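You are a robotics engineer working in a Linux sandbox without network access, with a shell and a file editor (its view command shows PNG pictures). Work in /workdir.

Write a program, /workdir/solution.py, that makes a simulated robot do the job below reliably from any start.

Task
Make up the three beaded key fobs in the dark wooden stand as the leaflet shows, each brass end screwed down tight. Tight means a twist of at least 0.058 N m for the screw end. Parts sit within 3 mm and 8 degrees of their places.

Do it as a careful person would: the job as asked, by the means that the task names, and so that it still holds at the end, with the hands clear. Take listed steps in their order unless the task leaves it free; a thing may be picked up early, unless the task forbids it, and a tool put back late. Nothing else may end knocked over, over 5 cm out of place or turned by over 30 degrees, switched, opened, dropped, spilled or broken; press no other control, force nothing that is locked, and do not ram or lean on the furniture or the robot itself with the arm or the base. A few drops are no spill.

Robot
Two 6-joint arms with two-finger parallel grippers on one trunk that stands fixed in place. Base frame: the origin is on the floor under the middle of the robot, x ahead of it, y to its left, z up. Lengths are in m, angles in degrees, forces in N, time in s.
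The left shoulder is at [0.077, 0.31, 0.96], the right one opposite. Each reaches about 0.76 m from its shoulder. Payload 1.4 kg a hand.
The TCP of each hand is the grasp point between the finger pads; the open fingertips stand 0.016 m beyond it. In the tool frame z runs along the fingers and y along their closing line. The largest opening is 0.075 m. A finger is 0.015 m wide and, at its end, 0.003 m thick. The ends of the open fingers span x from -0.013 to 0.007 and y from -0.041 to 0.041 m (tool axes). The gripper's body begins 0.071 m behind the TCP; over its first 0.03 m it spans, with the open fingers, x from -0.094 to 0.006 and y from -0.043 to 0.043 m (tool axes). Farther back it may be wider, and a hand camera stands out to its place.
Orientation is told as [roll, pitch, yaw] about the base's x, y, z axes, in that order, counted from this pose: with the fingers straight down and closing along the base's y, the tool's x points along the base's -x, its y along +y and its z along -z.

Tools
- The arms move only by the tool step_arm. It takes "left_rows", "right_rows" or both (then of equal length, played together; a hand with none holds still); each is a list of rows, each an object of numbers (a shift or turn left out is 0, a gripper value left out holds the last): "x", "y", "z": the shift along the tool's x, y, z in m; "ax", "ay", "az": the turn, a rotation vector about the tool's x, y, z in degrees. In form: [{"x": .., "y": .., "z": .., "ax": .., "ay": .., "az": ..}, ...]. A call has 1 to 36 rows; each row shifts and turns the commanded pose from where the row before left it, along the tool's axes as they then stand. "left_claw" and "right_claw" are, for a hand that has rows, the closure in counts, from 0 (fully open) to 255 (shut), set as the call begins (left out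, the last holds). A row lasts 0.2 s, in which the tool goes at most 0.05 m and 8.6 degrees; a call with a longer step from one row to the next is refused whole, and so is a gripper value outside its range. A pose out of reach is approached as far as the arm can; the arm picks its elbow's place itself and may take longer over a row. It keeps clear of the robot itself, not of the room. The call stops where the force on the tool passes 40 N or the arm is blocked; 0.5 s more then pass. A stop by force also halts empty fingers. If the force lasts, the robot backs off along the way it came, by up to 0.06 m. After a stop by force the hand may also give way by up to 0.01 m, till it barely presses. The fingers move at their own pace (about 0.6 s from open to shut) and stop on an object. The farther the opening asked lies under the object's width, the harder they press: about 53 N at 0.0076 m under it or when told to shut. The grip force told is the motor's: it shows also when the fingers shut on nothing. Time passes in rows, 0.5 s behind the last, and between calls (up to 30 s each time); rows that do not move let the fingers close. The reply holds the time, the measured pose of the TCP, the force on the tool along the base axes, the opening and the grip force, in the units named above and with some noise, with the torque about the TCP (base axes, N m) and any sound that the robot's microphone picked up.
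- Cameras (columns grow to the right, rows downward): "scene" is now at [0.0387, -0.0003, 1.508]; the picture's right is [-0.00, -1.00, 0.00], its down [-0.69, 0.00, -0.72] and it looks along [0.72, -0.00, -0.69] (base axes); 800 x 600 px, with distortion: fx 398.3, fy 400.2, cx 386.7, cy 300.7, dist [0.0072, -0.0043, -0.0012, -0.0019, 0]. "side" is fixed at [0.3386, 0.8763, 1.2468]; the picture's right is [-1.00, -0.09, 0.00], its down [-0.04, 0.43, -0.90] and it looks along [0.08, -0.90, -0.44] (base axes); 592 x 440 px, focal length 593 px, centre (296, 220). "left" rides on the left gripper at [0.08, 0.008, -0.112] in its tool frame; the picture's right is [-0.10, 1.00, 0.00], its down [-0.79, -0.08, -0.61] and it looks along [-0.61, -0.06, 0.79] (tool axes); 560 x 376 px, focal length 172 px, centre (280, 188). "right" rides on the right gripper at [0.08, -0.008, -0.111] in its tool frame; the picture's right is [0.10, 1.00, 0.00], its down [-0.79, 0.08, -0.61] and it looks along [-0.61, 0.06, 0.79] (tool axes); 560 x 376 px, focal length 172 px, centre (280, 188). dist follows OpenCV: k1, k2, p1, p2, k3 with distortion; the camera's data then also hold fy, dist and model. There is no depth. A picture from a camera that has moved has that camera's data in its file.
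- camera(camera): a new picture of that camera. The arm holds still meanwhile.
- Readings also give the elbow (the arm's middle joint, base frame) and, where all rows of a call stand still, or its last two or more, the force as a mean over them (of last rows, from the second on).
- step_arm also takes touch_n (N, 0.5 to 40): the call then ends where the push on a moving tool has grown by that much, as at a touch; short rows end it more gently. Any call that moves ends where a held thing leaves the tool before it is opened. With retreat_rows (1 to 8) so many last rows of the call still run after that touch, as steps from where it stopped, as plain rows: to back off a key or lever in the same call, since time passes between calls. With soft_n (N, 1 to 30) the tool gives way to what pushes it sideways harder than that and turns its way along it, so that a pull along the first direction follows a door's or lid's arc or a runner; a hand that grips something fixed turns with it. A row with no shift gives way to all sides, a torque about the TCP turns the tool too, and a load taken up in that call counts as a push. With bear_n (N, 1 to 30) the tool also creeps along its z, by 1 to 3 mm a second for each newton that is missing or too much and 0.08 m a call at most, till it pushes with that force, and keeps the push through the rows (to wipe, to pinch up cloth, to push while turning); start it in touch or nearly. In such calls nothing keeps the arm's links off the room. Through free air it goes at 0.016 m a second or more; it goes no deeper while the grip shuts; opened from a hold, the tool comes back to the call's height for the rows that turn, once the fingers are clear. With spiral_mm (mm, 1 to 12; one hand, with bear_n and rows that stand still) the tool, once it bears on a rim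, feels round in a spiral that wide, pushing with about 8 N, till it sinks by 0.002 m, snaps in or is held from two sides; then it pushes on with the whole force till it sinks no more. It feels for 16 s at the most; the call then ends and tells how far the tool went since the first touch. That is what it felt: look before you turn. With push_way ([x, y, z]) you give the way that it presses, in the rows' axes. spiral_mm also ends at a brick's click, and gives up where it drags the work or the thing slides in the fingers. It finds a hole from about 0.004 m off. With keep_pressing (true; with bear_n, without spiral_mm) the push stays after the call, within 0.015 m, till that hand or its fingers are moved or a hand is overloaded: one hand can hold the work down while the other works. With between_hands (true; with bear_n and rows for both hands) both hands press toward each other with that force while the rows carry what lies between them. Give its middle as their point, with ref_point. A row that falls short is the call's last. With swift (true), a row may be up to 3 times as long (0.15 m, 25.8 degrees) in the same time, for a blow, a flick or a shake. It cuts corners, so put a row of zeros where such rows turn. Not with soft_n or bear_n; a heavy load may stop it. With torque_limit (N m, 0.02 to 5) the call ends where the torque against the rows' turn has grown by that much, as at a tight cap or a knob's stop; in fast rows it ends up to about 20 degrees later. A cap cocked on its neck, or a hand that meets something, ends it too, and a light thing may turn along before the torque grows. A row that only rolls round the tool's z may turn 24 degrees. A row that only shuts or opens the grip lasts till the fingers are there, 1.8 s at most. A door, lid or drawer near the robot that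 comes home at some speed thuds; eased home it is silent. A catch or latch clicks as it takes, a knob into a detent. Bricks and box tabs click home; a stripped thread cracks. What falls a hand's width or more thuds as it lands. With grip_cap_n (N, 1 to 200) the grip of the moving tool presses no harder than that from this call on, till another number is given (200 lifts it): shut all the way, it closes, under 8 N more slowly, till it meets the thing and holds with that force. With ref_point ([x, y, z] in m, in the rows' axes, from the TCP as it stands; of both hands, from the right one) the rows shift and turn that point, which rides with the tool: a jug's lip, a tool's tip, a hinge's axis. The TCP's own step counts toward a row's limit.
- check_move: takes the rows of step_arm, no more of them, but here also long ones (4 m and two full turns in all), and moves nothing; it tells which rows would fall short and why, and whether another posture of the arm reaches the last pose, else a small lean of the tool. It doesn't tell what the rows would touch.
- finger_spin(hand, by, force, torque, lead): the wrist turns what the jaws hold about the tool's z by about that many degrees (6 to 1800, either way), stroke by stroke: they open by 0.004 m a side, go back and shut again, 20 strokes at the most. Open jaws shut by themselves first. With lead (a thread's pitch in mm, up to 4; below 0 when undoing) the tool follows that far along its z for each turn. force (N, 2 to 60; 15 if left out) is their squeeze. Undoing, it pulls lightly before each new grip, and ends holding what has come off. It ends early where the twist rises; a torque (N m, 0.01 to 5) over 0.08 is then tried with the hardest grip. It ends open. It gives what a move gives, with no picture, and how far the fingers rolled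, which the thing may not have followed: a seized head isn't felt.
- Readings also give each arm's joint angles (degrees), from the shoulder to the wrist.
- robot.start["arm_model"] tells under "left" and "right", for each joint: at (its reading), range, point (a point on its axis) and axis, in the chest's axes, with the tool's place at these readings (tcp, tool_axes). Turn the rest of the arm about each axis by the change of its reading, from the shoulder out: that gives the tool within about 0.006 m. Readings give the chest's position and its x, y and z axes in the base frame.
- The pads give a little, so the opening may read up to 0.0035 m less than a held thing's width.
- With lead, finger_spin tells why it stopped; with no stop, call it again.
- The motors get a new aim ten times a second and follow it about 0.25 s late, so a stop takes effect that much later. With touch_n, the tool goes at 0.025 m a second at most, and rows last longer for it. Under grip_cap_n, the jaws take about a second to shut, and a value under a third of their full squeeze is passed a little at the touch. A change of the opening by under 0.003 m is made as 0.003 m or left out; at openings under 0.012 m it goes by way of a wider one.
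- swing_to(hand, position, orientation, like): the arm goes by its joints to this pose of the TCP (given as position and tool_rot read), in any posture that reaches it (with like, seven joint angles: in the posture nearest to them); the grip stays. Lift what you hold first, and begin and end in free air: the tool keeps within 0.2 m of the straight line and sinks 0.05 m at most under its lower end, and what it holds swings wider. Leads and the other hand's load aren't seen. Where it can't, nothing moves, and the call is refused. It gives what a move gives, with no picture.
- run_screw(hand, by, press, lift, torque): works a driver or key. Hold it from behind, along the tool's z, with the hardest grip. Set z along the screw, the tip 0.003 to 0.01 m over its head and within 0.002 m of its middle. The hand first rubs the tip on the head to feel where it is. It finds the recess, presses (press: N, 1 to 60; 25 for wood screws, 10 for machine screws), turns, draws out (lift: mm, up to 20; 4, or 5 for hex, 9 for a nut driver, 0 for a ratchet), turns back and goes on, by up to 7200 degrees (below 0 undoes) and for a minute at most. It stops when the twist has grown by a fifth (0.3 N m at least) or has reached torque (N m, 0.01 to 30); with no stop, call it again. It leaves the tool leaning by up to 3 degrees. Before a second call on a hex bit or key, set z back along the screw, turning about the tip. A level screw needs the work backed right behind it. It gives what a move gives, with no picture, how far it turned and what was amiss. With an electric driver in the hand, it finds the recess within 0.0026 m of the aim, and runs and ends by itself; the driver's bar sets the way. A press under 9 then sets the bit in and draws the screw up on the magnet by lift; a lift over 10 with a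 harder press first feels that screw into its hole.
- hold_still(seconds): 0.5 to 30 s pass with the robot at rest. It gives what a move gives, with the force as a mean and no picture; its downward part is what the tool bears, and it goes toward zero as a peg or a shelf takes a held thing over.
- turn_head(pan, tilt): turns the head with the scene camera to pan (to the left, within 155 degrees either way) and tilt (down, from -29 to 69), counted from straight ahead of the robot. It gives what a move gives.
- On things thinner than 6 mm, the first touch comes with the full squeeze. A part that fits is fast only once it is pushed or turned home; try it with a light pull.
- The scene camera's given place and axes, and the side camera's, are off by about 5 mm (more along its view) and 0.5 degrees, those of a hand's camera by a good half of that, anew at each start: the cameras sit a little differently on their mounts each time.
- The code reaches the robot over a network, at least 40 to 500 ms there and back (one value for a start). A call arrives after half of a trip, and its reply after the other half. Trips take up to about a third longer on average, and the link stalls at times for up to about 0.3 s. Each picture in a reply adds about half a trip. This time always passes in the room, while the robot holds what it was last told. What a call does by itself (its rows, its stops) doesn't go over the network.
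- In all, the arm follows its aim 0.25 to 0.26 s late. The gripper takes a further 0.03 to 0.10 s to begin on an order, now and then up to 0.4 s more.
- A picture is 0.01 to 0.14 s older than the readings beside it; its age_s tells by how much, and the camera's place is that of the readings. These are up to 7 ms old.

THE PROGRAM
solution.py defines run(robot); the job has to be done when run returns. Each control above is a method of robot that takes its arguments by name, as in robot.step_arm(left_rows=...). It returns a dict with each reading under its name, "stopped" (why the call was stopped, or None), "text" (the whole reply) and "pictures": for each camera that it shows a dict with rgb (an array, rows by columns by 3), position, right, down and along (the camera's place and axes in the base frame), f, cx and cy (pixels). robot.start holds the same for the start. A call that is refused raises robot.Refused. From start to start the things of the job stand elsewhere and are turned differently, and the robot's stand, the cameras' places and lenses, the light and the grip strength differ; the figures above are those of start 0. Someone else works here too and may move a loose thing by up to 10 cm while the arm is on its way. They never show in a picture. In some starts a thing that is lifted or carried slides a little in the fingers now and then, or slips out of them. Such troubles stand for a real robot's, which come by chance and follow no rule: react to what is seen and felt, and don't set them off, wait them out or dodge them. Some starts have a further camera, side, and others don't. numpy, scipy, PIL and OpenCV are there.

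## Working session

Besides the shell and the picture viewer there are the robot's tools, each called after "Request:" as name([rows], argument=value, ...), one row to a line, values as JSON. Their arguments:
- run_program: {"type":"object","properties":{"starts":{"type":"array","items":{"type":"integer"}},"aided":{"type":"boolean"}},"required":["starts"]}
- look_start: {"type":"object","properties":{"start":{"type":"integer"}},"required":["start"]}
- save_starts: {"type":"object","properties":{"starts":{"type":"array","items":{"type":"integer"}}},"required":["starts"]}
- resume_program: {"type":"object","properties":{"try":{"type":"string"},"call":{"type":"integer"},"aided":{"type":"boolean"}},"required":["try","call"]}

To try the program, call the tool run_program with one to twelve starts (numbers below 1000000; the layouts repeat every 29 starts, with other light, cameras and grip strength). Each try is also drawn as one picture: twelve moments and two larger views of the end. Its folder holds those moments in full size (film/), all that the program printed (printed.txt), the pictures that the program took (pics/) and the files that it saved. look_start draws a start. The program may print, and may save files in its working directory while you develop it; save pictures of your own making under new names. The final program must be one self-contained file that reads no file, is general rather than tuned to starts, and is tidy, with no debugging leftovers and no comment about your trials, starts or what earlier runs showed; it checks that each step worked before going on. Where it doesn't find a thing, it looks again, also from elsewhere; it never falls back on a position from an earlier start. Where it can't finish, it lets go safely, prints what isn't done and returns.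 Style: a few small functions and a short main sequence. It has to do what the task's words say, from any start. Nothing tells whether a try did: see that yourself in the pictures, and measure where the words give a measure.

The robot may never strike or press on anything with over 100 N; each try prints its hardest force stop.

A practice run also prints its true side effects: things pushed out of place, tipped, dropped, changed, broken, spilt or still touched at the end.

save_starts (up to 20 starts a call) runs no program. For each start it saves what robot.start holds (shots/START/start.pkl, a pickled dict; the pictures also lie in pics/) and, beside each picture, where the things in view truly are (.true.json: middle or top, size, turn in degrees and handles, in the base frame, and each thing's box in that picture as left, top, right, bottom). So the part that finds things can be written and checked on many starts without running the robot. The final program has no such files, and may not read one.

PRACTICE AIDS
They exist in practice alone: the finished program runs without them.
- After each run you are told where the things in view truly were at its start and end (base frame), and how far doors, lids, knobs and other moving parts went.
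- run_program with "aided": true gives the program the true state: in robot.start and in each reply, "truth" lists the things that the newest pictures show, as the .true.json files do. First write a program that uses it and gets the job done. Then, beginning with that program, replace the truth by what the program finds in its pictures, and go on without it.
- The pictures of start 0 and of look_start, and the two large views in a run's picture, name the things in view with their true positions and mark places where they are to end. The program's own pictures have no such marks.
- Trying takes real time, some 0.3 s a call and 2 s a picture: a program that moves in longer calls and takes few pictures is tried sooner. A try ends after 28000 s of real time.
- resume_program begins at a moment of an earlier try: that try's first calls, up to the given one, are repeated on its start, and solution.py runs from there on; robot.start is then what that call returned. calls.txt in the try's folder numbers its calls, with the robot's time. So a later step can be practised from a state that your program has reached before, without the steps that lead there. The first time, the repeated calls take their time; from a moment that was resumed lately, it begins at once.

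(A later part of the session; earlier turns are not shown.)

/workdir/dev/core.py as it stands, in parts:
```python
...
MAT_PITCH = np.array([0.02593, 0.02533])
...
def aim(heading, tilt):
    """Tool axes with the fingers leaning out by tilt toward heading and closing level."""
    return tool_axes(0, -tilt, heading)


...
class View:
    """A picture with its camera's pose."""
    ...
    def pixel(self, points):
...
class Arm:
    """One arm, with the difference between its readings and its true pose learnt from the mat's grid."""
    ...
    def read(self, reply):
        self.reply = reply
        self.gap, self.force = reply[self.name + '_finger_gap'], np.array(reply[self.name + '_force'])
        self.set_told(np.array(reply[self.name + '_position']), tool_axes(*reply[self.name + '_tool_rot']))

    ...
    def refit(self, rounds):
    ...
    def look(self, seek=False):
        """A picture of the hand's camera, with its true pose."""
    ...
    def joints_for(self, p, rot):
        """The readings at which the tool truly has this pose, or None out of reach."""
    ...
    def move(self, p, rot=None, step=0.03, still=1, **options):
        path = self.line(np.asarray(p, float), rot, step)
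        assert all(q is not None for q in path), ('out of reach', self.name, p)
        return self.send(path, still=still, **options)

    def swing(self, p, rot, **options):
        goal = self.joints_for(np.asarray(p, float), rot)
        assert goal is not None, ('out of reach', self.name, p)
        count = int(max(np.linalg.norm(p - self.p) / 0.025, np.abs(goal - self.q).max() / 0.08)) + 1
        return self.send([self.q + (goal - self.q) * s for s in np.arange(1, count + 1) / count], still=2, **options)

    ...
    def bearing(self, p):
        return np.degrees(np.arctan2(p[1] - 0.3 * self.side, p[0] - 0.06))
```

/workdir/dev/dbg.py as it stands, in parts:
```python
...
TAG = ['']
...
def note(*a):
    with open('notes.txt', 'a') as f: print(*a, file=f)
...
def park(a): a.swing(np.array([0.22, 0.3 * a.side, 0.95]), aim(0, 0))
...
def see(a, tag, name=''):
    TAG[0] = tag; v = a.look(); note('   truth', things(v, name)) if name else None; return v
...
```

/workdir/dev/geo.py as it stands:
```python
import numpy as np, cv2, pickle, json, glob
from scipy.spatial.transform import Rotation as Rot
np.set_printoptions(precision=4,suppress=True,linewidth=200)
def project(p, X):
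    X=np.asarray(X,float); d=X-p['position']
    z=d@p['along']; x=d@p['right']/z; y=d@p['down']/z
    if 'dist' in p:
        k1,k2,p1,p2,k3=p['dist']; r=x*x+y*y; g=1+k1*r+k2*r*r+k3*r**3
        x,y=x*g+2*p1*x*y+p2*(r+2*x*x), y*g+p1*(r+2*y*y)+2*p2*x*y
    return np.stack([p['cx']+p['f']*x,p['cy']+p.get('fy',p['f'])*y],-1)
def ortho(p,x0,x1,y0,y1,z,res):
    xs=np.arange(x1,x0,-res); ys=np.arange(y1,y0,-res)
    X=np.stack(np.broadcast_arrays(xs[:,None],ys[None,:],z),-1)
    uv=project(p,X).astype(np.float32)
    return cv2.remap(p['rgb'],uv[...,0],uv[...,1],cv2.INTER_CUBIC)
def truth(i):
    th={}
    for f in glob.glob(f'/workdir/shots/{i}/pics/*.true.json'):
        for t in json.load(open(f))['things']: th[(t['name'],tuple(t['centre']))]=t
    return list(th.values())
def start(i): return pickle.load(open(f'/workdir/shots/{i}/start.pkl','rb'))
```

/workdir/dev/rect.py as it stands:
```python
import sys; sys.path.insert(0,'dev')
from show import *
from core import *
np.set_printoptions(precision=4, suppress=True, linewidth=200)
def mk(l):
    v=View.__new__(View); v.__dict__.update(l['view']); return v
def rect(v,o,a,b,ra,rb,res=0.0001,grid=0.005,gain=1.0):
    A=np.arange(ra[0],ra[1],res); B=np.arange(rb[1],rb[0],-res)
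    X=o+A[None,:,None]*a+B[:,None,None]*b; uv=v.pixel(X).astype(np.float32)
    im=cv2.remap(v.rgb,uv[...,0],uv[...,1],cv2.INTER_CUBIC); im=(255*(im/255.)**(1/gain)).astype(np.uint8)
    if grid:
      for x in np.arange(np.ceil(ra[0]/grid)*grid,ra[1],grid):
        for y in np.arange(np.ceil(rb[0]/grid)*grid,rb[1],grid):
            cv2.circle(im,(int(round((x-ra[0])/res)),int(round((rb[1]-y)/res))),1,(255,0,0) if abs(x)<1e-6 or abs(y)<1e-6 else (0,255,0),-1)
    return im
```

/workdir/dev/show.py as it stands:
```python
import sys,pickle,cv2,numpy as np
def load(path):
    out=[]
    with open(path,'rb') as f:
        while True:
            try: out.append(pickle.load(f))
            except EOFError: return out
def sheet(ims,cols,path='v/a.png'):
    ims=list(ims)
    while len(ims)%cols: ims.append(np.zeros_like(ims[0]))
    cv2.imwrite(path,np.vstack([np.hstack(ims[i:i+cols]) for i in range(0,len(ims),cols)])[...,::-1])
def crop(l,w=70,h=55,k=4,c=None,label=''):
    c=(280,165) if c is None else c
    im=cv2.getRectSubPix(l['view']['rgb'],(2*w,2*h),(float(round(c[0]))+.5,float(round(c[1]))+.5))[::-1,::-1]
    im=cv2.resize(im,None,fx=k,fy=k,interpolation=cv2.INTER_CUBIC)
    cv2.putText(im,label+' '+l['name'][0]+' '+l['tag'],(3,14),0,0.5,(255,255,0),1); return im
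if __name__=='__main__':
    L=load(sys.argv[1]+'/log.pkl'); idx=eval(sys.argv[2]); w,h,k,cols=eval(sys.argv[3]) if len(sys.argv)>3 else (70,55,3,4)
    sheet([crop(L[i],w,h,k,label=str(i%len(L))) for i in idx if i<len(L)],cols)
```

View /workdir/v/a.png

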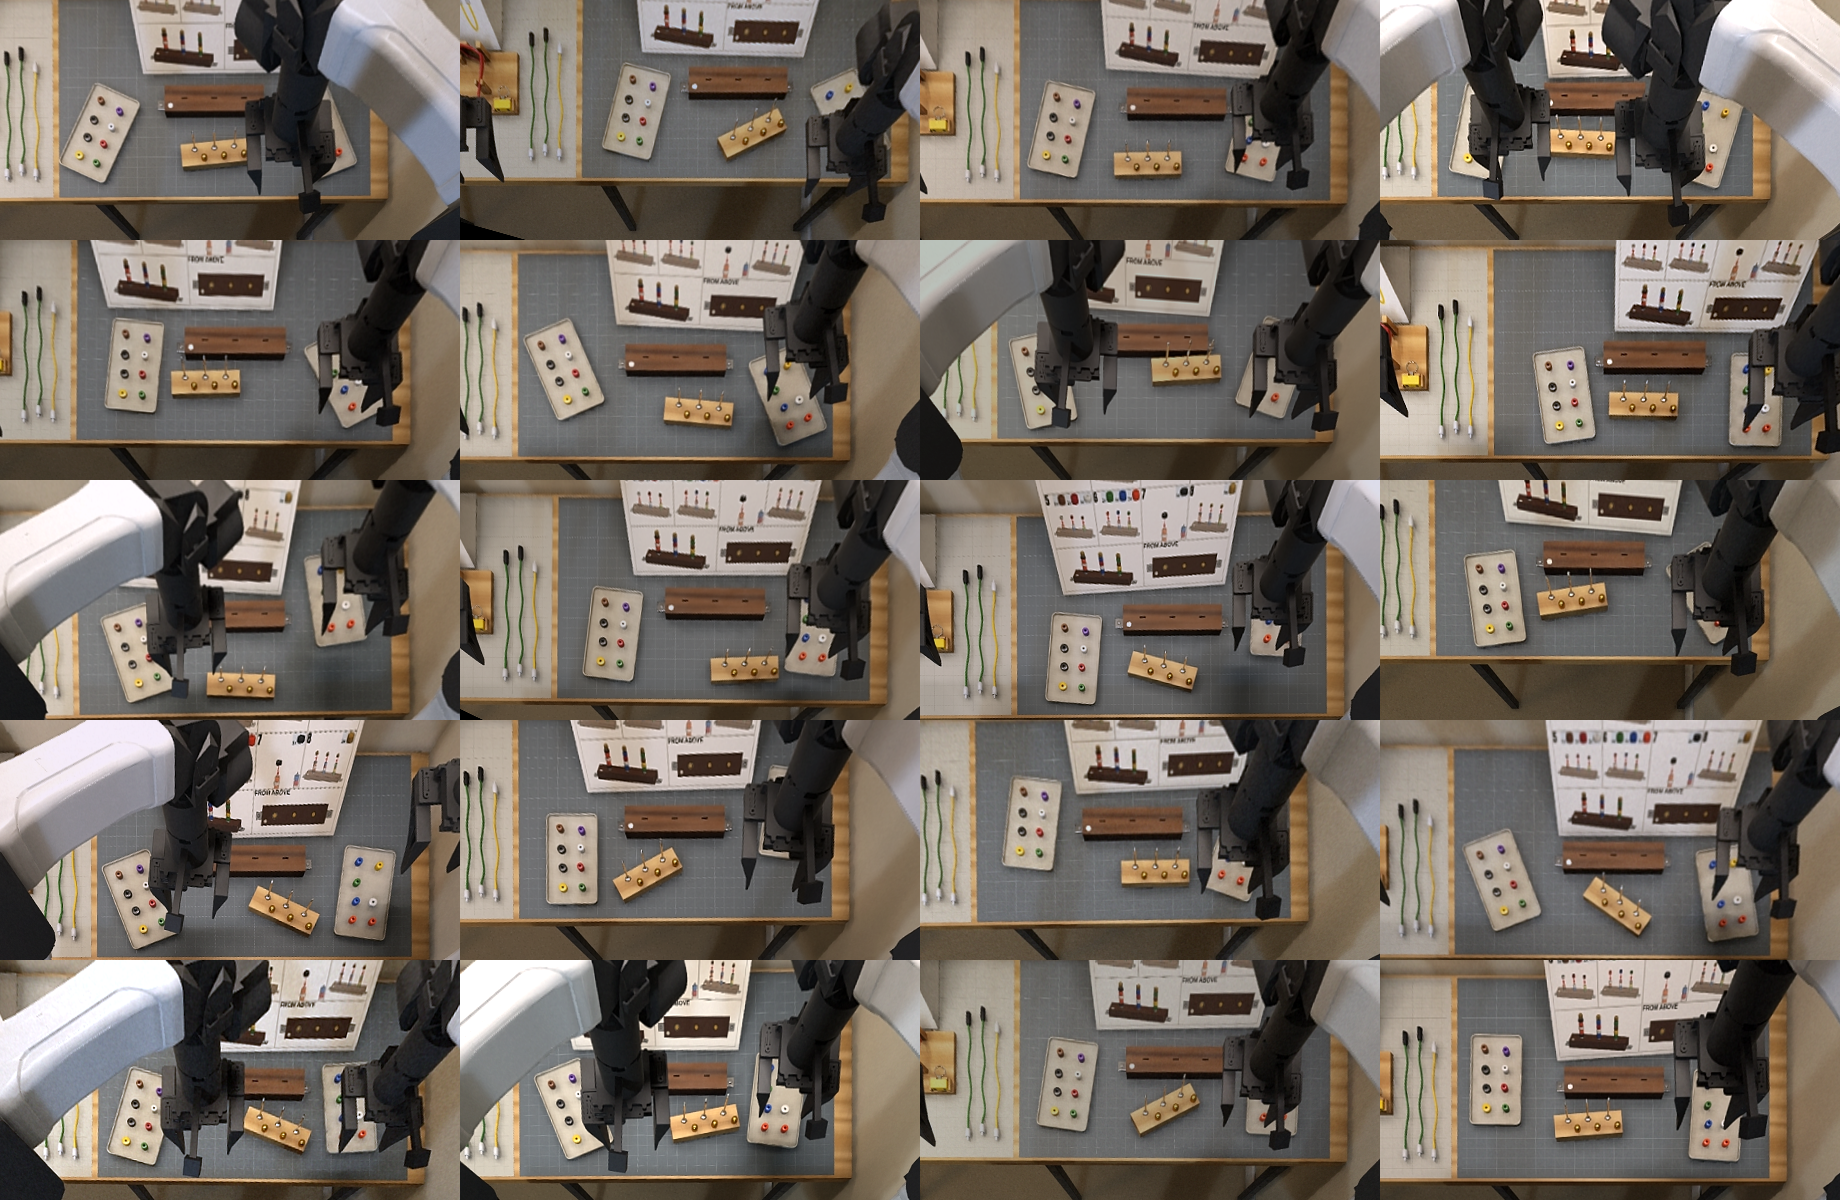

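```bash
cd /workdir; export OMP_NUM_THREADS=1; cat > dev/see0.py <<'EOF'


STAND_TOP = 0.766
DOT = np.array([-0.018, 0.110])


def top_view(view, z, centre, half, step):
    """The logarithm of a picture laid onto a level plane, and the place of each of its pixels."""
    x, y = np.meshgrid(*(c + np.arange(-round(h / step), round(h / step) + 1) * step for c, h in zip(centre, half)), indexing='ij')
    points = np.stack([x, y, np.full_like(x, z)], -1)
    image = cv2.remap(view.rgb, view.pixel(points).astype(np.float32), None, cv2.INTER_CUBIC)
    return np.log(image.astype(np.float32) + 8), points


def stand_score(view, centre, half):
    """How well the stand with its white dot fits at each place round a centre."""
    log, points = top_view(view, STAND_TOP, centre, np.add(half, (0.04, 0.13)), 0.001)
    grey, red = log.mean(2), log[..., 0] - log[..., 1]
    wood = cv2.blur(np.clip((red - 0.15) / 0.15, 0, 1), (250, 64))
    dot = cv2.GaussianBlur(grey - red, (0, 0), 3) - cv2.GaussianBlur(grey - red, (0, 0), 8)
    dot = np.roll(dot, -np.round(DOT * 1000).astype(int), (0, 1))
    return (wood ** 2 * dot)[40:-40, 130:-130], points[40:-40, 130:-130, :2]


def find_stand(views, centre, half):
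    scores = [stand_score(view, centre, half) for view in views]
    total = sum(score for score, _ in scores)
    return scores[0][1][np.unravel_index(total.argmax(), total.shape)], total.max()
EOF
cat > v/a.py <<'EOF'
exec(open('dev/rect.py').read()); exec(open('dev/see0.py').read())
from geo import start, truth
import time
for i in range(20):
    v=View(start(i)['pictures']['scene']); t=time.time()
    print(i,find_stand([v],(0.58,-0.05),(0.15,0.2)),time.time()-t)
for l in load('runs/008_start0/log.pkl')[:16]:
    print(l['name'],find_stand([mk(l)],(0.6,0.0),(0.05,0.05)))
EOF
python v/a.py
```

```text
0 (array([0.602, 0.012]), np.float32(0.64424634)) 0.036386966705322266
1 (array([ 0.65 , -0.148]), np.float32(0.75742185)) 0.023688316345214844
2 (array([ 0.596, -0.094]), np.float32(0.5901856)) 0.02233147621154785
3 (array([0.609, 0.01 ]), np.float32(0.5069989)) 0.022400379180908203
4 (array([ 0.598, -0.039]), np.float32(0.78761685)) 0.02208733558654785
5 (array([0.555, 0.01 ]), np.float32(0.7403848)) 0.02217578887939453
6 (array([ 0.595, -0.07 ]), np.float32(0.27754313)) 0.023066997528076172
7 (array([ 0.562, -0.135]), np.float32(0.8773118)) 0.02392721176147461
8 (array([ 0.51 , -0.086]), np.float32(0.09981089)) 0.022524356842041016
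9 (array([ 0.546, -0.089]), np.float32(0.72815174)) 0.022701740264892578
10 (array([ 0.505, -0.084]), np.float32(0.7230478)) 0.0247805118560791
11 (array([0.662, 0.015]), np.float32(0.8558181)) 0.022826194763183594
12 (array([ 0.503, -0.097]), np.float32(0.15834929)) 0.024466276168823242
13 (array([0.602, 0.012]), np.float32(0.8092059)) 0.023751258850097656
14 (array([0.595, 0.017]), np.float32(0.8061431)) 0.023133277893066406
15 (array([ 0.511, -0.034]), np.float32(0.7204088)) 0.02485823631286621
16 (array([ 0.537, -0.184]), np.float32(0.14497511)) 0.023697376251220703
17 (array([ 0.55 , -0.087]), np.float32(0.115140855)) 0.023838281631469727
18 (array([ 0.6  , -0.091]), np.float32(0.5950729)) 0.024737119674682617
19 (array([ 0.549, -0.037]), np.float32(0.7392712)) 0.02306985855102539
right (array([0.571, 0.044]), np.float32(0.039082162))
right (array([0.6 , 0.01]), np.float32(0.7227446))
right (array([0.601, 0.011]), np.float32(0.6398513))
right (array([0.601, 0.011]), np.float32(0.75228524))
right (array([0.601, 0.01 ]), np.float32(0.713313))
right (array([0.601, 0.01 ]), np.float32(0.8405006))
right (array([0.6  , 0.011]), np.float32(0.76912796))
right (array([0.6 , 0.01]), np.float32(0.47282615))
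left (array([0.6 , 0.01]), np.float32(0.4913636))
left (array([0.6 , 0.01]), np.float32(0.79167974))
left (array([0.6 , 0.01]), np.float32(0.82194644))
left (array([0.601, 0.009]), np.float32(1.192606))
left (array([0.6 , 0.01]), np.float32(0.67535686))
left (array([0.6  , 0.011]), np.float32(0.85553694))
left (array([0.6 , 0.01]), np.float32(0.80305606))
left (array([0.6 , 0.01]), np.float32(0.5780033))
```

```bash
cd /workdir; export OMP_NUM_THREADS=1; cat > dev/e11.py <<'EOF'
import time
def tilt_for(a, p):
    d = np.hypot(p[0] - 0.06, p[1] - 0.3 * a.side)
    return float(np.clip(28 + (d - 0.55) * 200, 28, 46))
def hover(a, p, heights, tag, name=''):
    rot = aim(a.bearing(p), tilt_for(a, p))
    if a.joints_for(p + [0, 0, 0.13], rot) is None: note('skip', tag); return
    a.move(np.r_[a.p[:2], max(a.p[2], 0.885)], still=0)
    a.swing(np.r_[p[:2], 0.89], rot, claw=125)
    for h in heights:
        a.move(np.r_[p[:2], h], rot); see(a, tag)
def run(robot):
    t0 = time.time()
    L, R = Arm(robot, 'left'), Arm(robot, 'right'); origin = np.zeros(2)
    for a in (L, R): a.origin = origin; park(a)
    robot.turn_head(pan=-3, tilt=56)
    reply = robot.camera(camera='scene'); scene = View(reply['pictures']['scene']); truth = reply['truth']
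    pickle.dump(reply, open('scene.pkl', 'wb'))
    stand, score = find_stand([scene], (0.58, -0.05), (0.15, 0.2)); note('stand', stand, score)
    for a in (R, L):
        views = []
        for i, (x, y, z, h, t) in enumerate([(.44, .14, .92, 0, 18), (.45, .12, .9, 15, 25), (.48, .16, .91, -20, 35), (stand[0] - .03, .08, .91, 0, 45), (.44, .0, .9, -20, 20), (stand[0] - .05, -.05, .9, 15, 42), (.48, .24, .88, 15, 25), (.42, .1, .88, -10, 10)]):
            p = np.array([x, y * a.side, z]); a.swing(p, aim(a.bearing(p) + h * a.side, t)); TAG[0] = 'cal'; views.append(a.look(seek=i < 4))
        seen, score = find_stand(views[1:], stand, (0.06, 0.06)); shift = stand - seen; note('seen', seen, score, shift)
        if a is R: origin += shift
        else: shift = np.round(shift / MAT_PITCH) * MAT_PITCH; note('left over', stand - seen - shift)
        a.sights = [(q, play, rot, at + np.r_[shift, 0], w) for q, play, rot, at, w in a.sights]; a.errors[3:5] += shift; a.refit(3); a.drift = None; a.read(a.reply)
        note(a.name, 'errors', a.errors.round(4))
        beads = sorted([t for t in truth if 'bar' not in t['name'].split() and t['centre'][1] * a.side > (0.0 if a is L else 0.1)], key=lambda t: t['centre'][0])
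        for b in (beads[1], beads[-2]):
            hover(a, np.array(b['centre']), (0.83, 0.79), 'bead')
        bars = sorted([t for t in truth if t['name'] == 'bead bar'], key=lambda t: t['centre'][1] * a.side)
        p = np.array(bars[-1]['centre']); hover(a, p, (0.89, 0.865), 'bar')
        a.move(a.p + [0, 0, 0.03], still=0)
        hover(a, np.r_[stand[0], stand[1] + 0.075 * a.side, 0.77], (0.89, 0.865), 'slot')
        a.move(a.p + [0, 0, 0.03], still=0)
        park(a)
    pickle.dump(origin, open('origin.pkl', 'wb'))
    print('real', time.time() - t0)
EOF
cat dev/core.py dev/see0.py dev/dbg.py dev/e11.py > solution.py
```

```text
(no output)
```

Request:
run_program(starts=[1,2,3,4,5,6,7,8,9,10,11,12], aided=true)

```text
start 1: the program crashed; ended at 21 s after 14 calls; force stops 0; side effects: none; picture: runs/017_start1/film.png
truly, at the start (base frame, m): bead bar middle [0.505, -0.128, 0.789], turned -64.0 degrees; bead bar middle [0.527, -0.173, 0.789], turned -64.0 degrees; bead bar middle [0.55, -0.218, 0.789], turned -64.0 degrees; black disc bead middle [0.611, 0.14, 0.749], turned 76.0 degrees; orange barrel bead middle [0.488, -0.444, 0.751], turned 115.0 degrees; white disc bead middle [0.555, -0.463, 0.749], turned 115.0 degrees; orange barrel bead middle [0.511, -0.488, 0.751], turned 115.0 degrees; black disc bead middle [0.564, 0.148, 0.749], turned 76.0 degrees; blue barrel bead middle [0.532, -0.426, 0.751], turned 115.0 degrees; white barrel bead middle [0.598, 0.09, 0.751], turned 76.0 degrees; red barrel bead middle [0.553, 0.103, 0.751], turned 76.0 degrees; blue barrel bead middle [0.621, -0.378, 0.751], turned 115.0 degrees; green barrel bead middle [0.502, 0.111, 0.751], turned 76.0 degrees; yellow barrel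 bead middle [0.639, -0.427, 0.751], turned 115.0 degrees; brown barrel bead middle [0.661, 0.129, 0.751], turned 76.0 degrees; green barrel bead middle [0.574, -0.402, 0.751], turned 115.0 degrees
truly, at the end (base frame, m): bead bar middle [0.505, -0.128, 0.789], turned -64.0 degrees; bead bar middle [0.527, -0.173, 0.789], turned -64.0 degrees; bead bar middle [0.55, -0.218, 0.789], turned -64.0 degrees; black disc bead middle [0.611, 0.14, 0.749], turned 76.0 degrees; orange barrel bead middle [0.488, -0.444, 0.751], turned 115.0 degrees; white disc bead middle [0.555, -0.463, 0.749], turned 115.0 degrees; orange barrel bead middle [0.511, -0.488, 0.751], turned 115.0 degrees; black disc bead middle [0.564, 0.148, 0.749], turned 76.0 degrees; blue barrel bead middle [0.532, -0.426, 0.751], turned 115.0 degrees; white barrel bead middle [0.598, 0.09, 0.751], turned 76.0 degrees; red barrel bead middle [0.553, 0.103, 0.751], turned 76.0 degrees; blue barrel bead middle [0.621, -0.378, 0.751], turned 115.0 degrees; green barrel bead middle [0.502, 0.111, 0.751], turned 76.0 degrees; yellow barrel bead middle [0.639, -0.427, 0.751], turned 115.0 degrees; brown barrel bead middle [0.661, 0.129, 0.751], turned 76.0 degrees; green barrel bead middle [0.574, -0.402, 0.751], turned 115.0 degrees
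Traceback (most recent call last):
  File "solution.py", line 411, in run
    p = np.array([x, y * a.side, z]); a.swing(p, aim(a.bearing(p) + h * a.side, t)); TAG[0] = 'cal'; views.append(a.look(seek=i < 4))
                                      ~~~~~~~^^^^^^^^^^^^^^^^^^^^^^^^^^^^^^^^^^^^^^
  File "solution.py", line 303, in swing
    assert goal is not None, ('out of reach', self.name, p)
           ^^^^^^^^^^^^^^^^
AssertionError: ('out of reach', 'right', array([0.596, 0.05 , 0.9  ]))

start 2: the program ran to its end; ended at 127 s after 90 calls; force stops 0; side effects: none; picture: runs/017_start2/film.png
truly, at the start (base frame, m): bead bar middle [0.455, 0.033, 0.789], turned -89.0 degrees; bead bar middle [0.456, -0.017, 0.789], turned -89.0 degrees; bead bar middle [0.458, -0.067, 0.789], turned -89.0 degrees; black disc bead middle [0.568, 0.224, 0.749], turned 77.0 degrees; orange barrel bead middle [0.465, -0.265, 0.751], turned 77.0 degrees; white disc bead middle [0.505, -0.322, 0.749], turned 77.0 degrees; orange barrel bead middle [0.455, -0.314, 0.751], turned 77.0 degrees; black disc bead middle [0.521, 0.231, 0.749], turned 77.0 degrees; blue barrel bead middle [0.51, -0.278, 0.751], turned 77.0 degrees; white barrel bead middle [0.556, 0.174, 0.751], turned 77.0 degrees; red barrel bead middle [0.511, 0.186, 0.751], turned 77.0 degrees; blue barrel bead middle [0.61, -0.296, 0.751], turned 77.0 degrees; green barrel bead middle [0.459, 0.194, 0.751], turned 77.0 degrees; yellow barrel bead middle [0.594, -0.345, 0.751], turned 77.0 degrees; brown barrel bead middle [0.618, 0.215, 0.751], turned 77.0 degrees; green barrel bead middle [0.558, -0.285, 0.751], turned 77.0 degrees
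truly, at the end (base frame, m): bead bar middle [0.455, 0.033, 0.789], turned -89.0 degrees; bead bar middle [0.456, -0.017, 0.789], turned -89.0 degrees; bead bar middle [0.458, -0.067, 0.789], turned -89.0 degrees; black disc bead middle [0.568, 0.224, 0.749], turned 77.0 degrees; orange barrel bead middle [0.465, -0.265, 0.751], turned 77.0 degrees; white disc bead middle [0.505, -0.322, 0.749], turned 77.0 degrees; orange barrel bead middle [0.455, -0.314, 0.751], turned 77.0 degrees; black disc bead middle [0.521, 0.231, 0.749], turned 77.0 degrees; blue barrel bead middle [0.51, -0.278, 0.751], turned 77.0 degrees; white barrel bead middle [0.556, 0.174, 0.751], turned 77.0 degrees; red barrel bead middle [0.511, 0.186, 0.751], turned 77.0 degrees; blue barrel bead middle [0.61, -0.296, 0.751], turned 77.0 degrees; green barrel bead middle [0.459, 0.194, 0.751], turned 77.0 degrees; yellow barrel bead middle [0.594, -0.345, 0.751], turned 77.0 degrees; brown barrel bead middle [0.618, 0.215, 0.751], turned 77.0 degrees; green barrel bead middle [0.558, -0.285, 0.751], turned 77.0 degrees
real 129.26101064682007

start 3: the program ran to its end; ended at 127 s after 90 calls; force stops 0; side effects: none; picture: runs/017_start3/film.png
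truly, at the start (base frame, m): bead bar middle [0.502, 0.095, 0.789], turned -93.0 degrees; bead bar middle [0.5, 0.045, 0.789], turned -93.0 degrees; bead bar middle [0.498, -0.005, 0.789], turned -93.0 degrees; black disc bead middle [0.552, 0.315, 0.749], turned 78.0 degrees; orange barrel bead middle [0.442, -0.23, 0.751], turned 73.0 degrees; white disc bead middle [0.478, -0.288, 0.749], turned 73.0 degrees; orange barrel bead middle [0.429, -0.278, 0.751], turned 73.0 degrees; black disc bead middle [0.505, 0.322, 0.749], turned 78.0 degrees; blue barrel bead middle [0.486, -0.246, 0.751], turned 73.0 degrees; white barrel bead middle [0.541, 0.265, 0.751], turned 78.0 degrees; red barrel bead middle [0.496, 0.276, 0.751], turned 78.0 degrees; blue barrel bead middle [0.585, -0.269, 0.751], turned 73.0 degrees; green barrel bead middle [0.444, 0.283, 0.751], turned 78.0 degrees; yellow barrel bead middle [0.566, -0.317, 0.751], turned 73.0 degrees; brown barrel bead middle [0.603, 0.307, 0.751], turned 78.0 degrees; green barrel bead middle [0.533, -0.255, 0.751], turned 73.0 degrees
truly, at the end (base frame, m): bead bar middle [0.502, 0.095, 0.789], turned -93.0 degrees; bead bar middle [0.5, 0.045, 0.789], turned -93.0 degrees; bead bar middle [0.498, -0.005, 0.789], turned -93.0 degrees; black disc bead middle [0.552, 0.315, 0.749], turned 78.0 degrees; orange barrel bead middle [0.442, -0.23, 0.751], turned 73.0 degrees; white disc bead middle [0.478, -0.288, 0.749], turned 73.0 degrees; orange barrel bead middle [0.429, -0.278, 0.751], turned 73.0 degrees; black disc bead middle [0.505, 0.322, 0.749], turned 78.0 degrees; blue barrel bead middle [0.486, -0.246, 0.751], turned 73.0 degrees; white barrel bead middle [0.541, 0.265, 0.751], turned 78.0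 degrees; red barrel bead middle [0.496, 0.276, 0.751], turned 78.0 degrees; blue barrel bead middle [0.585, -0.269, 0.751], turned 73.0 degrees; green barrel bead middle [0.444, 0.283, 0.751], turned 78.0 degrees; yellow barrel bead middle [0.566, -0.317, 0.751], turned 73.0 degrees; brown barrel bead middle [0.603, 0.307, 0.751], turned 78.0 degrees; green barrel bead middle [0.533, -0.255, 0.751], turned 73.0 degrees
real 132.1812071800232

start 4: the program ran to its end; ended at 114 s after 90 calls; force stops 0; side effects: none; picture: runs/017_start4/film.png
truly, at the start (base frame, m): bead bar middle [0.508, 0.083, 0.789], turned -89.0 degrees; bead bar middle [0.51, 0.033, 0.789], turned -89.0 degrees; bead bar middle [0.511, -0.017, 0.789], turned -89.0 degrees; black disc bead middle [0.574, 0.238, 0.749], turned 85.0 degrees; orange barrel bead middle [0.443, -0.336, 0.751], turned 117.0 degrees; white disc bead middle [0.511, -0.352, 0.749], turned 117.0 degrees; orange barrel bead middle [0.468, -0.379, 0.751], turned 117.0 degrees; black disc bead middle [0.527, 0.239, 0.749], turned 85.0 degrees; blue barrel bead middle [0.487, -0.316, 0.751], turned 117.0 degrees; white barrel bead middle [0.569, 0.187, 0.751], turned 85.0 degrees; red barrel bead middle [0.522, 0.193, 0.751], turned 85.0 degrees; blue barrel bead middle [0.573, -0.264, 0.751], turned 117.0 degrees; green barrel bead middle [0.471, 0.194, 0.751], turned 85.0 degrees; yellow barrel bead middle [0.593, -0.312, 0.751], turned 117.0 degrees; brown barrel bead middle [0.625, 0.235, 0.751], turned 85.0 degrees; green barrel bead middle [0.527, -0.29, 0.751], turned 117.0 degrees
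truly, at the end (base frame, m): bead bar middle [0.508, 0.083, 0.789], turned -89.0 degrees; bead bar middle [0.51, 0.033, 0.789], turned -89.0 degrees; bead bar middle [0.511, -0.017, 0.789], turned -89.0 degrees; black disc bead middle [0.574, 0.238, 0.749], turned 85.0 degrees; orange barrel bead middle [0.443, -0.336, 0.751], turned 117.0 degrees; white disc bead middle [0.511, -0.352, 0.749], turned 117.0 degrees; orange barrel bead middle [0.468, -0.379, 0.751], turned 117.0 degrees; black disc bead middle [0.527, 0.239, 0.749], turned 85.0 degrees; blue barrel bead middle [0.487, -0.316, 0.751], turned 117.0 degrees; white barrel bead middle [0.569, 0.187, 0.751], turned 85.0 degrees; red barrel bead middle [0.522, 0.193, 0.751], turned 85.0 degrees; blue barrel bead middle [0.573, -0.264, 0.751], turned 117.0 degrees; green barrel bead middle [0.471, 0.194, 0.751], turned 85.0 degrees; yellow barrel bead middle [0.593, -0.312, 0.751], turned 117.0 degrees; brown barrel bead middle [0.625, 0.235, 0.751], turned 85.0 degrees; green barrel bead middle [0.527, -0.29, 0.751], turned 117.0 degrees
real 126.47844052314758

start 5: the program ran to its end; ended at 120 s after 90 calls; force stops 0; side effects: none; picture: runs/017_start5/film.png
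truly, at the start (base frame, m): bead bar middle [0.434, 0.002, 0.789], turned -95.0 degrees; bead bar middle [0.429, -0.048, 0.789], turned -95.0 degrees; bead bar middle [0.425, -0.098, 0.789], turned -95.0 degrees; black disc bead middle [0.542, 0.327, 0.749], turned 113.0 degrees; orange barrel bead middle [0.389, -0.279, 0.751], turned 111.0 degrees; white disc bead middle [0.454, -0.303, 0.749], turned 111.0 degrees; orange barrel bead middle [0.409, -0.325, 0.751], turned 111.0 degrees; black disc bead middle [0.499, 0.304, 0.749], turned 113.0 degrees; blue barrel bead middle [0.434, -0.265, 0.751], turned 111.0 degrees; white barrel bead middle [0.562, 0.279, 0.751], turned 113.0 degrees; red barrel bead middle [0.518, 0.262, 0.751], turned 113.0 degrees; blue barrel bead middle [0.525, -0.222, 0.751], turned 111.0 degrees; green barrel bead middle [0.472, 0.238, 0.751], turned 113.0 degrees; yellow barrel bead middle [0.54, -0.272, 0.751], turned 111.0 degrees; brown barrel bead middle [0.588, 0.349, 0.751], turned 113.0 degrees; green barrel bead middle [0.476, -0.243, 0.751], turned 111.0 degrees
truly, at the end (base frame, m): bead bar middle [0.434, 0.002, 0.789], turned -95.0 degrees; bead bar middle [0.429, -0.048, 0.789], turned -95.0 degrees; bead bar middle [0.425, -0.098, 0.789], turned -95.0 degrees; black disc bead middle [0.542, 0.327, 0.749], turned 113.0 degrees; orange barrel bead middle [0.389, -0.279, 0.751], turned 111.0 degrees; white disc bead middle [0.454, -0.303, 0.749], turned 111.0 degrees; orange barrel bead middle [0.409, -0.325, 0.751], turned 111.0 degrees; black disc bead middle [0.499, 0.304, 0.749], turned 113.0 degrees; blue barrel bead middle [0.434, -0.265, 0.751], turned 111.0 degrees; white barrel bead middle [0.562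, 0.279, 0.751], turned 113.0 degrees; red barrel bead middle [0.518, 0.262, 0.751], turned 113.0 degrees; blue barrel bead middle [0.525, -0.222, 0.751], turned 111.0 degrees; green barrel bead middle [0.472, 0.238, 0.751], turned 113.0 degrees; yellow barrel bead middle [0.54, -0.272, 0.751], turned 111.0 degrees; brown barrel bead middle [0.588, 0.349, 0.751], turned 113.0 degrees; green barrel bead middle [0.476, -0.243, 0.751], turned 111.0 degrees
real 124.01189041137695

start 6: the program ran to its end; ended at 121 s after 90 calls; force stops 0; side effects: none; picture: runs/017_start6/film.png
truly, at the start (base frame, m): bead bar middle [0.536, -0.062, 0.789], turned -87.0 degrees; bead bar middle [0.538, -0.112, 0.789], turned -87.0 degrees; bead bar middle [0.541, -0.162, 0.789], turned -87.0 degrees; black disc bead middle [0.525, 0.275, 0.749], turned 102.0 degrees; orange barrel bead middle [0.476, -0.288, 0.751], turned 70.0 degrees; white disc bead middle [0.509, -0.349, 0.749], turned 70.0 degrees; orange barrel bead middle [0.461, -0.336, 0.751], turned 70.0 degrees; black disc bead middle [0.479, 0.262, 0.749], turned 102.0 degrees; blue barrel bead middle [0.52, -0.307, 0.751], turned 70.0 degrees; white barrel bead middle [0.536, 0.225, 0.751], turned 102.0 degrees; red barrel bead middle [0.49, 0.217, 0.751], turned 102.0 degrees; blue barrel bead middle [0.617, -0.335, 0.751], turned 70.0 degrees; green barrel bead middle [0.44, 0.202, 0.751], turned 102.0 degrees; yellow barrel bead middle [0.595, -0.382, 0.751], turned 70.0 degrees; brown barrel bead middle [0.575, 0.289, 0.751], turned 102.0 degrees; green barrel bead middle [0.566, -0.318, 0.751], turned 70.0 degrees
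truly, at the end (base frame, m): bead bar middle [0.536, -0.062, 0.789], turned -87.0 degrees; bead bar middle [0.538, -0.112, 0.789], turned -87.0 degrees; bead bar middle [0.541, -0.162, 0.789], turned -87.0 degrees; black disc bead middle [0.525, 0.275, 0.749], turned 102.0 degrees; orange barrel bead middle [0.476, -0.288, 0.751], turned 70.0 degrees; white disc bead middle [0.509, -0.349, 0.749], turned 70.0 degrees; orange barrel bead middle [0.461, -0.336, 0.751], turned 70.0 degrees; black disc bead middle [0.479, 0.262, 0.749], turned 102.0 degrees; blue barrel bead middle [0.52, -0.307, 0.751], turned 70.0 degrees; white barrel bead middle [0.536, 0.225, 0.751], turned 102.0 degrees; red barrel bead middle [0.49, 0.217, 0.751], turned 102.0 degrees; blue barrel bead middle [0.617, -0.335, 0.751], turned 70.0 degrees; green barrel bead middle [0.44, 0.202, 0.751], turned 102.0 degrees; yellow barrel bead middle [0.595, -0.382, 0.751], turned 70.0 degrees; brown barrel bead middle [0.575, 0.289, 0.751], turned 102.0 degrees; green barrel bead middle [0.566, -0.318, 0.751], turned 70.0 degrees
real 127.79000473022461

start 7: the program ran to its end; ended at 115 s after 90 calls; force stops 0; side effects: none; picture: runs/017_start7/film.png
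truly, at the start (base frame, m): bead bar middle [0.443, -0.064, 0.789], turned -91.0 degrees; bead bar middle [0.442, -0.114, 0.789], turned -91.0 degrees; bead bar middle [0.441, -0.164, 0.789], turned -91.0 degrees; black disc bead middle [0.48, 0.113, 0.749], turned 98.0 degrees; orange barrel bead middle [0.376, -0.373, 0.751], turned 89.0 degrees; white disc bead middle [0.427, -0.42, 0.749], turned 89.0 degrees; orange barrel bead middle [0.377, -0.423, 0.751], turned 89.0 degrees; black disc bead middle [0.433, 0.103, 0.749], turned 98.0 degrees; blue barrel bead middle [0.423, -0.376, 0.751], turned 89.0 degrees; white barrel bead middle [0.487, 0.062, 0.751], turned 98.0 degrees; red barrel bead middle [0.44, 0.057, 0.751], turned 98.0 degrees; blue barrel bead middle [0.524, -0.373, 0.751], turned 89.0 degrees; green barrel bead middle [0.389, 0.046, 0.751], turned 98.0 degrees; yellow barrel bead middle [0.519, -0.424, 0.751], turned 89.0 degrees; brown barrel bead middle [0.53, 0.123, 0.751], turned 98.0 degrees; green barrel bead middle [0.471, -0.373, 0.751], turned 89.0 degrees
truly, at the end (base frame, m): bead bar middle [0.443, -0.064, 0.789], turned -91.0 degrees; bead bar middle [0.442, -0.114, 0.789], turned -91.0 degrees; bead bar middle [0.441, -0.164, 0.789], turned -91.0 degrees; black disc bead middle [0.48, 0.113, 0.749], turned 98.0 degrees; orange barrel bead middle [0.376, -0.373, 0.751], turned 89.0 degrees; white disc bead middle [0.427, -0.42, 0.749], turned 89.0 degrees; orange barrel bead middle [0.377, -0.423, 0.751], turned 89.0 degrees; black disc bead middle [0.433, 0.103, 0.749], turned 98.0 degrees; blue barrel bead middle [0.423, -0.376, 0.751], turned 89.0 degrees; white barrel bead middle [0.487, 0.062, 0.751], turned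 98.0 degrees; red barrel bead middle [0.44, 0.057, 0.751], turned 98.0 degrees; blue barrel bead middle [0.524, -0.373, 0.751], turned 89.0 degrees; green barrel bead middle [0.389, 0.046, 0.751], turned 98.0 degrees; yellow barrel bead middle [0.519, -0.424, 0.751], turned 89.0 degrees; brown barrel bead middle [0.53, 0.123, 0.751], turned 98.0 degrees; green barrel bead middle [0.471, -0.373, 0.751], turned 89.0 degrees
real 129.02437496185303

start 8: the program ran to its end; ended at 148 s after 90 calls; force stops 0; side effects: none; picture: runs/017_start8/film.png
truly, at the start (base frame, m): bead bar middle [0.339, -0.004, 0.789], turned -93.0 degrees; bead bar middle [0.336, -0.054, 0.789], turned -93.0 degrees; bead bar middle [0.334, -0.104, 0.789], turned -93.0 degrees; black disc bead middle [0.431, 0.24, 0.749], turned 108.0 degrees; orange barrel bead middle [0.47, -0.286, 0.751], turned 98.0 degrees; white disc bead middle [0.528, -0.324, 0.749], turned 98.0 degrees; orange barrel bead middle [0.479, -0.335, 0.751], turned 98.0 degrees; black disc bead middle [0.387, 0.222, 0.749], turned 108.0 degrees; blue barrel bead middle [0.517, -0.281, 0.751], turned 98.0 degrees; white barrel bead middle [0.447, 0.191, 0.751], turned 108.0 degrees; red barrel bead middle [0.401, 0.178, 0.751], turned 108.0 degrees; blue barrel bead middle [0.616, -0.261, 0.751], turned 98.0 degrees; green barrel bead middle [0.353, 0.159, 0.751], turned 108.0 degrees; yellow barrel bead middle [0.619, -0.313, 0.751], turned 98.0 degrees; brown barrel bead middle [0.479, 0.257, 0.751], turned 108.0 degrees; green barrel bead middle [0.564, -0.27, 0.751], turned 98.0 degrees
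truly, at the end (base frame, m): bead bar middle [0.339, -0.004, 0.789], turned -93.0 degrees; bead bar middle [0.336, -0.054, 0.789], turned -93.0 degrees; bead bar middle [0.334, -0.104, 0.789], turned -93.0 degrees; black disc bead middle [0.431, 0.24, 0.749], turned 108.0 degrees; orange barrel bead middle [0.47, -0.286, 0.751], turned 98.0 degrees; white disc bead middle [0.528, -0.324, 0.749], turned 98.0 degrees; orange barrel bead middle [0.479, -0.335, 0.751], turned 98.0 degrees; black disc bead middle [0.387, 0.222, 0.749], turned 108.0 degrees; blue barrel bead middle [0.517, -0.281, 0.751], turned 98.0 degrees; white barrel bead middle [0.447, 0.191, 0.751], turned 108.0 degrees; red barrel bead middle [0.401, 0.178, 0.751], turned 108.0 degrees; blue barrel bead middle [0.616, -0.261, 0.751], turned 98.0 degrees; green barrel bead middle [0.353, 0.159, 0.751], turned 108.0 degrees; yellow barrel bead middle [0.619, -0.313, 0.751], turned 98.0 degrees; brown barrel bead middle [0.479, 0.257, 0.751], turned 108.0 degrees; green barrel bead middle [0.564, -0.27, 0.751], turned 98.0 degrees
real 140.89506244659424

start 9: the program ran to its end; ended at 125 s after 90 calls; force stops 0; side effects: none; picture: runs/017_start9/film.png
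truly, at the start (base frame, m): bead bar middle [0.393, -0.116, 0.789], turned -87.0 degrees; bead bar middle [0.395, -0.166, 0.789], turned -87.0 degrees; bead bar middle [0.397, -0.215, 0.789], turned -87.0 degrees; black disc bead middle [0.502, 0.192, 0.749], turned 83.0 degrees; orange barrel bead middle [0.421, -0.315, 0.751], turned 84.0 degrees; white disc bead middle [0.467, -0.366, 0.749], turned 84.0 degrees; orange barrel bead middle [0.417, -0.365, 0.751], turned 84.0 degrees; black disc bead middle [0.454, 0.194, 0.749], turned 83.0 degrees; blue barrel bead middle [0.467, -0.323, 0.751], turned 84.0 degrees; white barrel bead middle [0.496, 0.141, 0.751], turned 83.0 degrees; red barrel bead middle [0.449, 0.148, 0.751], turned 83.0 degrees; blue barrel bead middle [0.568, -0.328, 0.751], turned 84.0 degrees; green barrel bead middle [0.397, 0.15, 0.751], turned 83.0 degrees; yellow barrel bead middle [0.558, -0.379, 0.751], turned 84.0 degrees; brown barrel bead middle [0.553, 0.189, 0.751], turned 83.0 degrees; green barrel bead middle [0.515, -0.323, 0.751], turned 84.0 degrees
truly, at the end (base frame, m): bead bar middle [0.393, -0.116, 0.789], turned -87.0 degrees; bead bar middle [0.395, -0.166, 0.789], turned -87.0 degrees; bead bar middle [0.397, -0.215, 0.789], turned -87.0 degrees; black disc bead middle [0.502, 0.192, 0.749], turned 83.0 degrees; orange barrel bead middle [0.421, -0.315, 0.751], turned 84.0 degrees; white disc bead middle [0.467, -0.366, 0.749], turned 84.0 degrees; orange barrel bead middle [0.417, -0.365, 0.751], turned 84.0 degrees; black disc bead middle [0.454, 0.194, 0.749], turned 83.0 degrees; blue barrel bead middle [0.467, -0.323, 0.751], turned 84.0 degrees; white barrel bead middle [0.496, 0.141, 0.751], turned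 83.0 degrees; red barrel bead middle [0.449, 0.148, 0.751], turned 83.0 degrees; blue barrel bead middle [0.568, -0.328, 0.751], turned 84.0 degrees; green barrel bead middle [0.397, 0.15, 0.751], turned 83.0 degrees; yellow barrel bead middle [0.558, -0.379, 0.751], turned 84.0 degrees; brown barrel bead middle [0.553, 0.189, 0.751], turned 83.0 degrees; green barrel bead middle [0.515, -0.323, 0.751], turned 84.0 degrees
real 125.48546051979065

start 10: the program ran to its end; ended at 116 s after 90 calls; force stops 0; side effects: none; picture: runs/017_start10/film.png
truly, at the start (base frame, m): bead bar middle [0.392, -0.02, 0.789], turned -105.0 degrees; bead bar middle [0.378, -0.068, 0.789], turned -105.0 degrees; bead bar middle [0.365, -0.116, 0.789], turned -105.0 degrees; black disc bead middle [0.431, 0.188, 0.749], turned 85.0 degrees; orange barrel bead middle [0.452, -0.335, 0.751], turned 87.0 degrees; white disc bead middle [0.501, -0.384, 0.749], turned 87.0 degrees; orange barrel bead middle [0.451, -0.385, 0.751], turned 87.0 degrees; black disc bead middle [0.384, 0.188, 0.749], turned 85.0 degrees; blue barrel bead middle [0.499, -0.34, 0.751], turned 87.0 degrees; white barrel bead middle [0.427, 0.137, 0.751], turned 85.0 degrees; red barrel bead middle [0.38, 0.142, 0.751], turned 85.0 degrees; blue barrel bead middle [0.6, -0.34, 0.751], turned 87.0 degrees; green barrel bead middle [0.328, 0.143, 0.751], turned 85.0 degrees; yellow barrel bead middle [0.593, -0.392, 0.751], turned 87.0 degrees; brown barrel bead middle [0.482, 0.186, 0.751], turned 85.0 degrees; green barrel bead middle [0.547, -0.339, 0.751], turned 87.0 degrees
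truly, at the end (base frame, m): bead bar middle [0.392, -0.02, 0.789], turned -105.0 degrees; bead bar middle [0.378, -0.068, 0.789], turned -105.0 degrees; bead bar middle [0.365, -0.116, 0.789], turned -105.0 degrees; black disc bead middle [0.431, 0.188, 0.749], turned 85.0 degrees; orange barrel bead middle [0.452, -0.335, 0.751], turned 87.0 degrees; white disc bead middle [0.501, -0.384, 0.749], turned 87.0 degrees; orange barrel bead middle [0.451, -0.385, 0.751], turned 87.0 degrees; black disc bead middle [0.384, 0.188, 0.749], turned 85.0 degrees; blue barrel bead middle [0.499, -0.34, 0.751], turned 87.0 degrees; white barrel bead middle [0.427, 0.137, 0.751], turned 85.0 degrees; red barrel bead middle [0.38, 0.142, 0.751], turned 85.0 degrees; blue barrel bead middle [0.6, -0.34, 0.751], turned 87.0 degrees; green barrel bead middle [0.328, 0.143, 0.751], turned 85.0 degrees; yellow barrel bead middle [0.593, -0.392, 0.751], turned 87.0 degrees; brown barrel bead middle [0.482, 0.186, 0.751], turned 85.0 degrees; green barrel bead middle [0.547, -0.339, 0.751], turned 87.0 degrees
real 128.09994196891785

start 11: the program crashed; ended at 29 s after 14 calls; force stops 0; side effects: none; picture: runs/017_start11/film.png
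truly, at the start (base frame, m): bead bar middle [0.547, 0.116, 0.789], turned -81.0 degrees; bead bar middle [0.554, 0.066, 0.789], turned -81.0 degrees; bead bar middle [0.562, 0.017, 0.789], turned -81.0 degrees; black disc bead middle [0.573, 0.289, 0.749], turned 97.0 degrees; orange barrel bead middle [0.493, -0.303, 0.751], turned 122.0 degrees; white disc bead middle [0.562, -0.314, 0.749], turned 122.0 degrees; orange barrel bead middle [0.521, -0.344, 0.751], turned 122.0 degrees; black disc bead middle [0.526, 0.28, 0.749], turned 97.0 degrees; blue barrel bead middle [0.535, -0.28, 0.751], turned 122.0 degrees; white barrel bead middle [0.58, 0.238, 0.751], turned 97.0 degrees; red barrel bead middle [0.533, 0.234, 0.751], turned 97.0 degrees; blue barrel bead middle [0.616, -0.221, 0.751], turned 122.0 degrees; green barrel bead middle [0.482, 0.223, 0.751], turned 97.0 degrees; yellow barrel bead middle [0.641, -0.267, 0.751], turned 122.0 degrees; brown barrel bead middle [0.624, 0.298, 0.751], turned 97.0 degrees; green barrel bead middle [0.572, -0.251, 0.751], turned 122.0 degrees
truly, at the end (base frame, m): bead bar middle [0.547, 0.116, 0.789], turned -81.0 degrees; bead bar middle [0.554, 0.066, 0.789], turned -81.0 degrees; bead bar middle [0.562, 0.017, 0.789], turned -81.0 degrees; black disc bead middle [0.573, 0.289, 0.749], turned 97.0 degrees; orange barrel bead middle [0.493, -0.303, 0.751], turned 122.0 degrees; white disc bead middle [0.562, -0.314, 0.749], turned 122.0 degrees; orange barrel bead middle [0.521, -0.344, 0.751], turned 122.0 degrees; black disc bead middle [0.526, 0.28, 0.749], turned 97.0 degrees; blue barrel bead middle [0.535, -0.28, 0.751], turned 122.0 degrees; white barrel bead middle [0.58, 0.238, 0.751], turned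 97.0 degrees; red barrel bead middle [0.533, 0.234, 0.751], turned 97.0 degrees; blue barrel bead middle [0.616, -0.221, 0.751], turned 122.0 degrees; green barrel bead middle [0.482, 0.223, 0.751], turned 97.0 degrees; yellow barrel bead middle [0.641, -0.267, 0.751], turned 122.0 degrees; brown barrel bead middle [0.624, 0.298, 0.751], turned 97.0 degrees; green barrel bead middle [0.572, -0.251, 0.751], turned 122.0 degrees
Traceback (most recent call last):
  File "solution.py", line 411, in run
    p = np.array([x, y * a.side, z]); a.swing(p, aim(a.bearing(p) + h * a.side, t)); TAG[0] = 'cal'; views.append(a.look(seek=i < 4))
                                      ~~~~~~~^^^^^^^^^^^^^^^^^^^^^^^^^^^^^^^^^^^^^^
  File "solution.py", line 303, in swing
    assert goal is not None, ('out of reach', self.name, p)
           ^^^^^^^^^^^^^^^^
AssertionError: ('out of reach', 'right', array([0.613, 0.05 , 0.9  ]))

start 12: the program ran to its end; ended at 133 s after 90 calls; force stops 0; side effects: none; picture: runs/017_start12/film.png
truly, at the start (base frame, m): bead bar middle [0.404, -0.122, 0.789], turned -115.0 degrees; bead bar middle [0.382, -0.167, 0.789], turned -115.0 degrees; bead bar middle [0.361, -0.212, 0.789], turned -115.0 degrees; black disc bead middle [0.42, 0.232, 0.749], turned 111.0 degrees; orange barrel bead middle [0.352, -0.337, 0.751], turned 82.0 degrees; white disc bead middle [0.398, -0.389, 0.749], turned 82.0 degrees; orange barrel bead middle [0.347, -0.387, 0.751], turned 82.0 degrees; black disc bead middle [0.377, 0.211, 0.749], turned 111.0 degrees; blue barrel bead middle [0.399, -0.346, 0.751], turned 82.0 degrees; white barrel bead middle [0.439, 0.184, 0.751], turned 111.0 degrees; red barrel bead middle [0.394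, 0.168, 0.751], turned 111.0 degrees; blue barrel bead middle [0.5, -0.354, 0.751], turned 82.0 degrees; green barrel bead middle [0.348, 0.146, 0.751], turned 111.0 degrees; yellow barrel bead middle [0.488, -0.405, 0.751], turned 82.0 degrees; brown barrel bead middle [0.467, 0.253, 0.751], turned 111.0 degrees; green barrel bead middle [0.447, -0.348, 0.751], turned 82.0 degrees
truly, at the end (base frame, m): bead bar middle [0.404, -0.122, 0.789], turned -115.0 degrees; bead bar middle [0.382, -0.167, 0.789], turned -115.0 degrees; bead bar middle [0.361, -0.212, 0.789], turned -115.0 degrees; black disc bead middle [0.42, 0.232, 0.749], turned 111.0 degrees; orange barrel bead middle [0.352, -0.337, 0.751], turned 82.0 degrees; white disc bead middle [0.398, -0.389, 0.749], turned 82.0 degrees; orange barrel bead middle [0.347, -0.387, 0.751], turned 82.0 degrees; black disc bead middle [0.377, 0.211, 0.749], turned 111.0 degrees; blue barrel bead middle [0.399, -0.346, 0.751], turned 82.0 degrees; white barrel bead middle [0.439, 0.184, 0.751], turned 111.0 degrees; red barrel bead middle [0.394, 0.168, 0.751], turned 111.0 degrees; blue barrel bead middle [0.5, -0.354, 0.751], turned 82.0 degrees; green barrel bead middle [0.348, 0.146, 0.751], turned 111.0 degrees; yellow barrel bead middle [0.488, -0.405, 0.751], turned 82.0 degrees; brown barrel bead middle [0.467, 0.253, 0.751], turned 111.0 degrees; green barrel bead middle [0.447, -0.348, 0.751], turned 82.0 degrees
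real 135.94344973564148
```

```bash
cd /workdir; ls -l --time-style=full-iso runs/017*/scene.pkl runs/017*/origin.pkl | awk '{print $7, $9}'; tail -qn2 runs/017*/printed.txt
```

```text
19:35:39.475823510 runs/017_start1/scene.pkl
19:37:16.158095493 runs/017_start10/origin.pkl
19:35:13.892869402 runs/017_start10/scene.pkl
19:35:14.972936695 runs/017_start11/scene.pkl
19:37:45.953862454 runs/017_start12/origin.pkl
19:35:38.393286066 runs/017_start12/scene.pkl
19:37:41.295735613 runs/017_start2/origin.pkl
19:35:39.600924130 runs/017_start2/scene.pkl
19:38:05.169289124 runs/017_start3/origin.pkl
19:36:01.564157499 runs/017_start3/scene.pkl
19:37:14.895944380 runs/017_start4/origin.pkl
19:35:14.438045052 runs/017_start4/scene.pkl
19:37:58.920992879 runs/017_start5/origin.pkl
19:36:01.959278902 runs/017_start5/scene.pkl
19:37:40.249485494 runs/017_start6/origin.pkl
19:35:40.054469274 runs/017_start6/scene.pkl
19:37:18.237070980 runs/017_start7/origin.pkl
19:35:15.105281951 runs/017_start7/scene.pkl
19:38:17.733800185 runs/017_start8/origin.pkl
19:36:05.019935361 runs/017_start8/scene.pkl
19:38:05.272352952 runs/017_start9/origin.pkl
19:36:06.032541665 runs/017_start9/scene.pkl
           ^^^^^^^^^^^^^^^^
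AssertionError: ('out of reach', 'right', array([0.596, 0.05 , 0.9  ]))
real 128.09994196891785
           ^^^^^^^^^^^^^^^^
AssertionError: ('out of reach', 'right', array([0.613, 0.05 , 0.9  ]))
real 135.94344973564148
real 129.26101064682007
real 132.1812071800232
real 126.47844052314758
real 124.01189041137695
real 127.79000473022461
real 129.02437496185303
real 140.89506244659424
real 125.48546051979065
```

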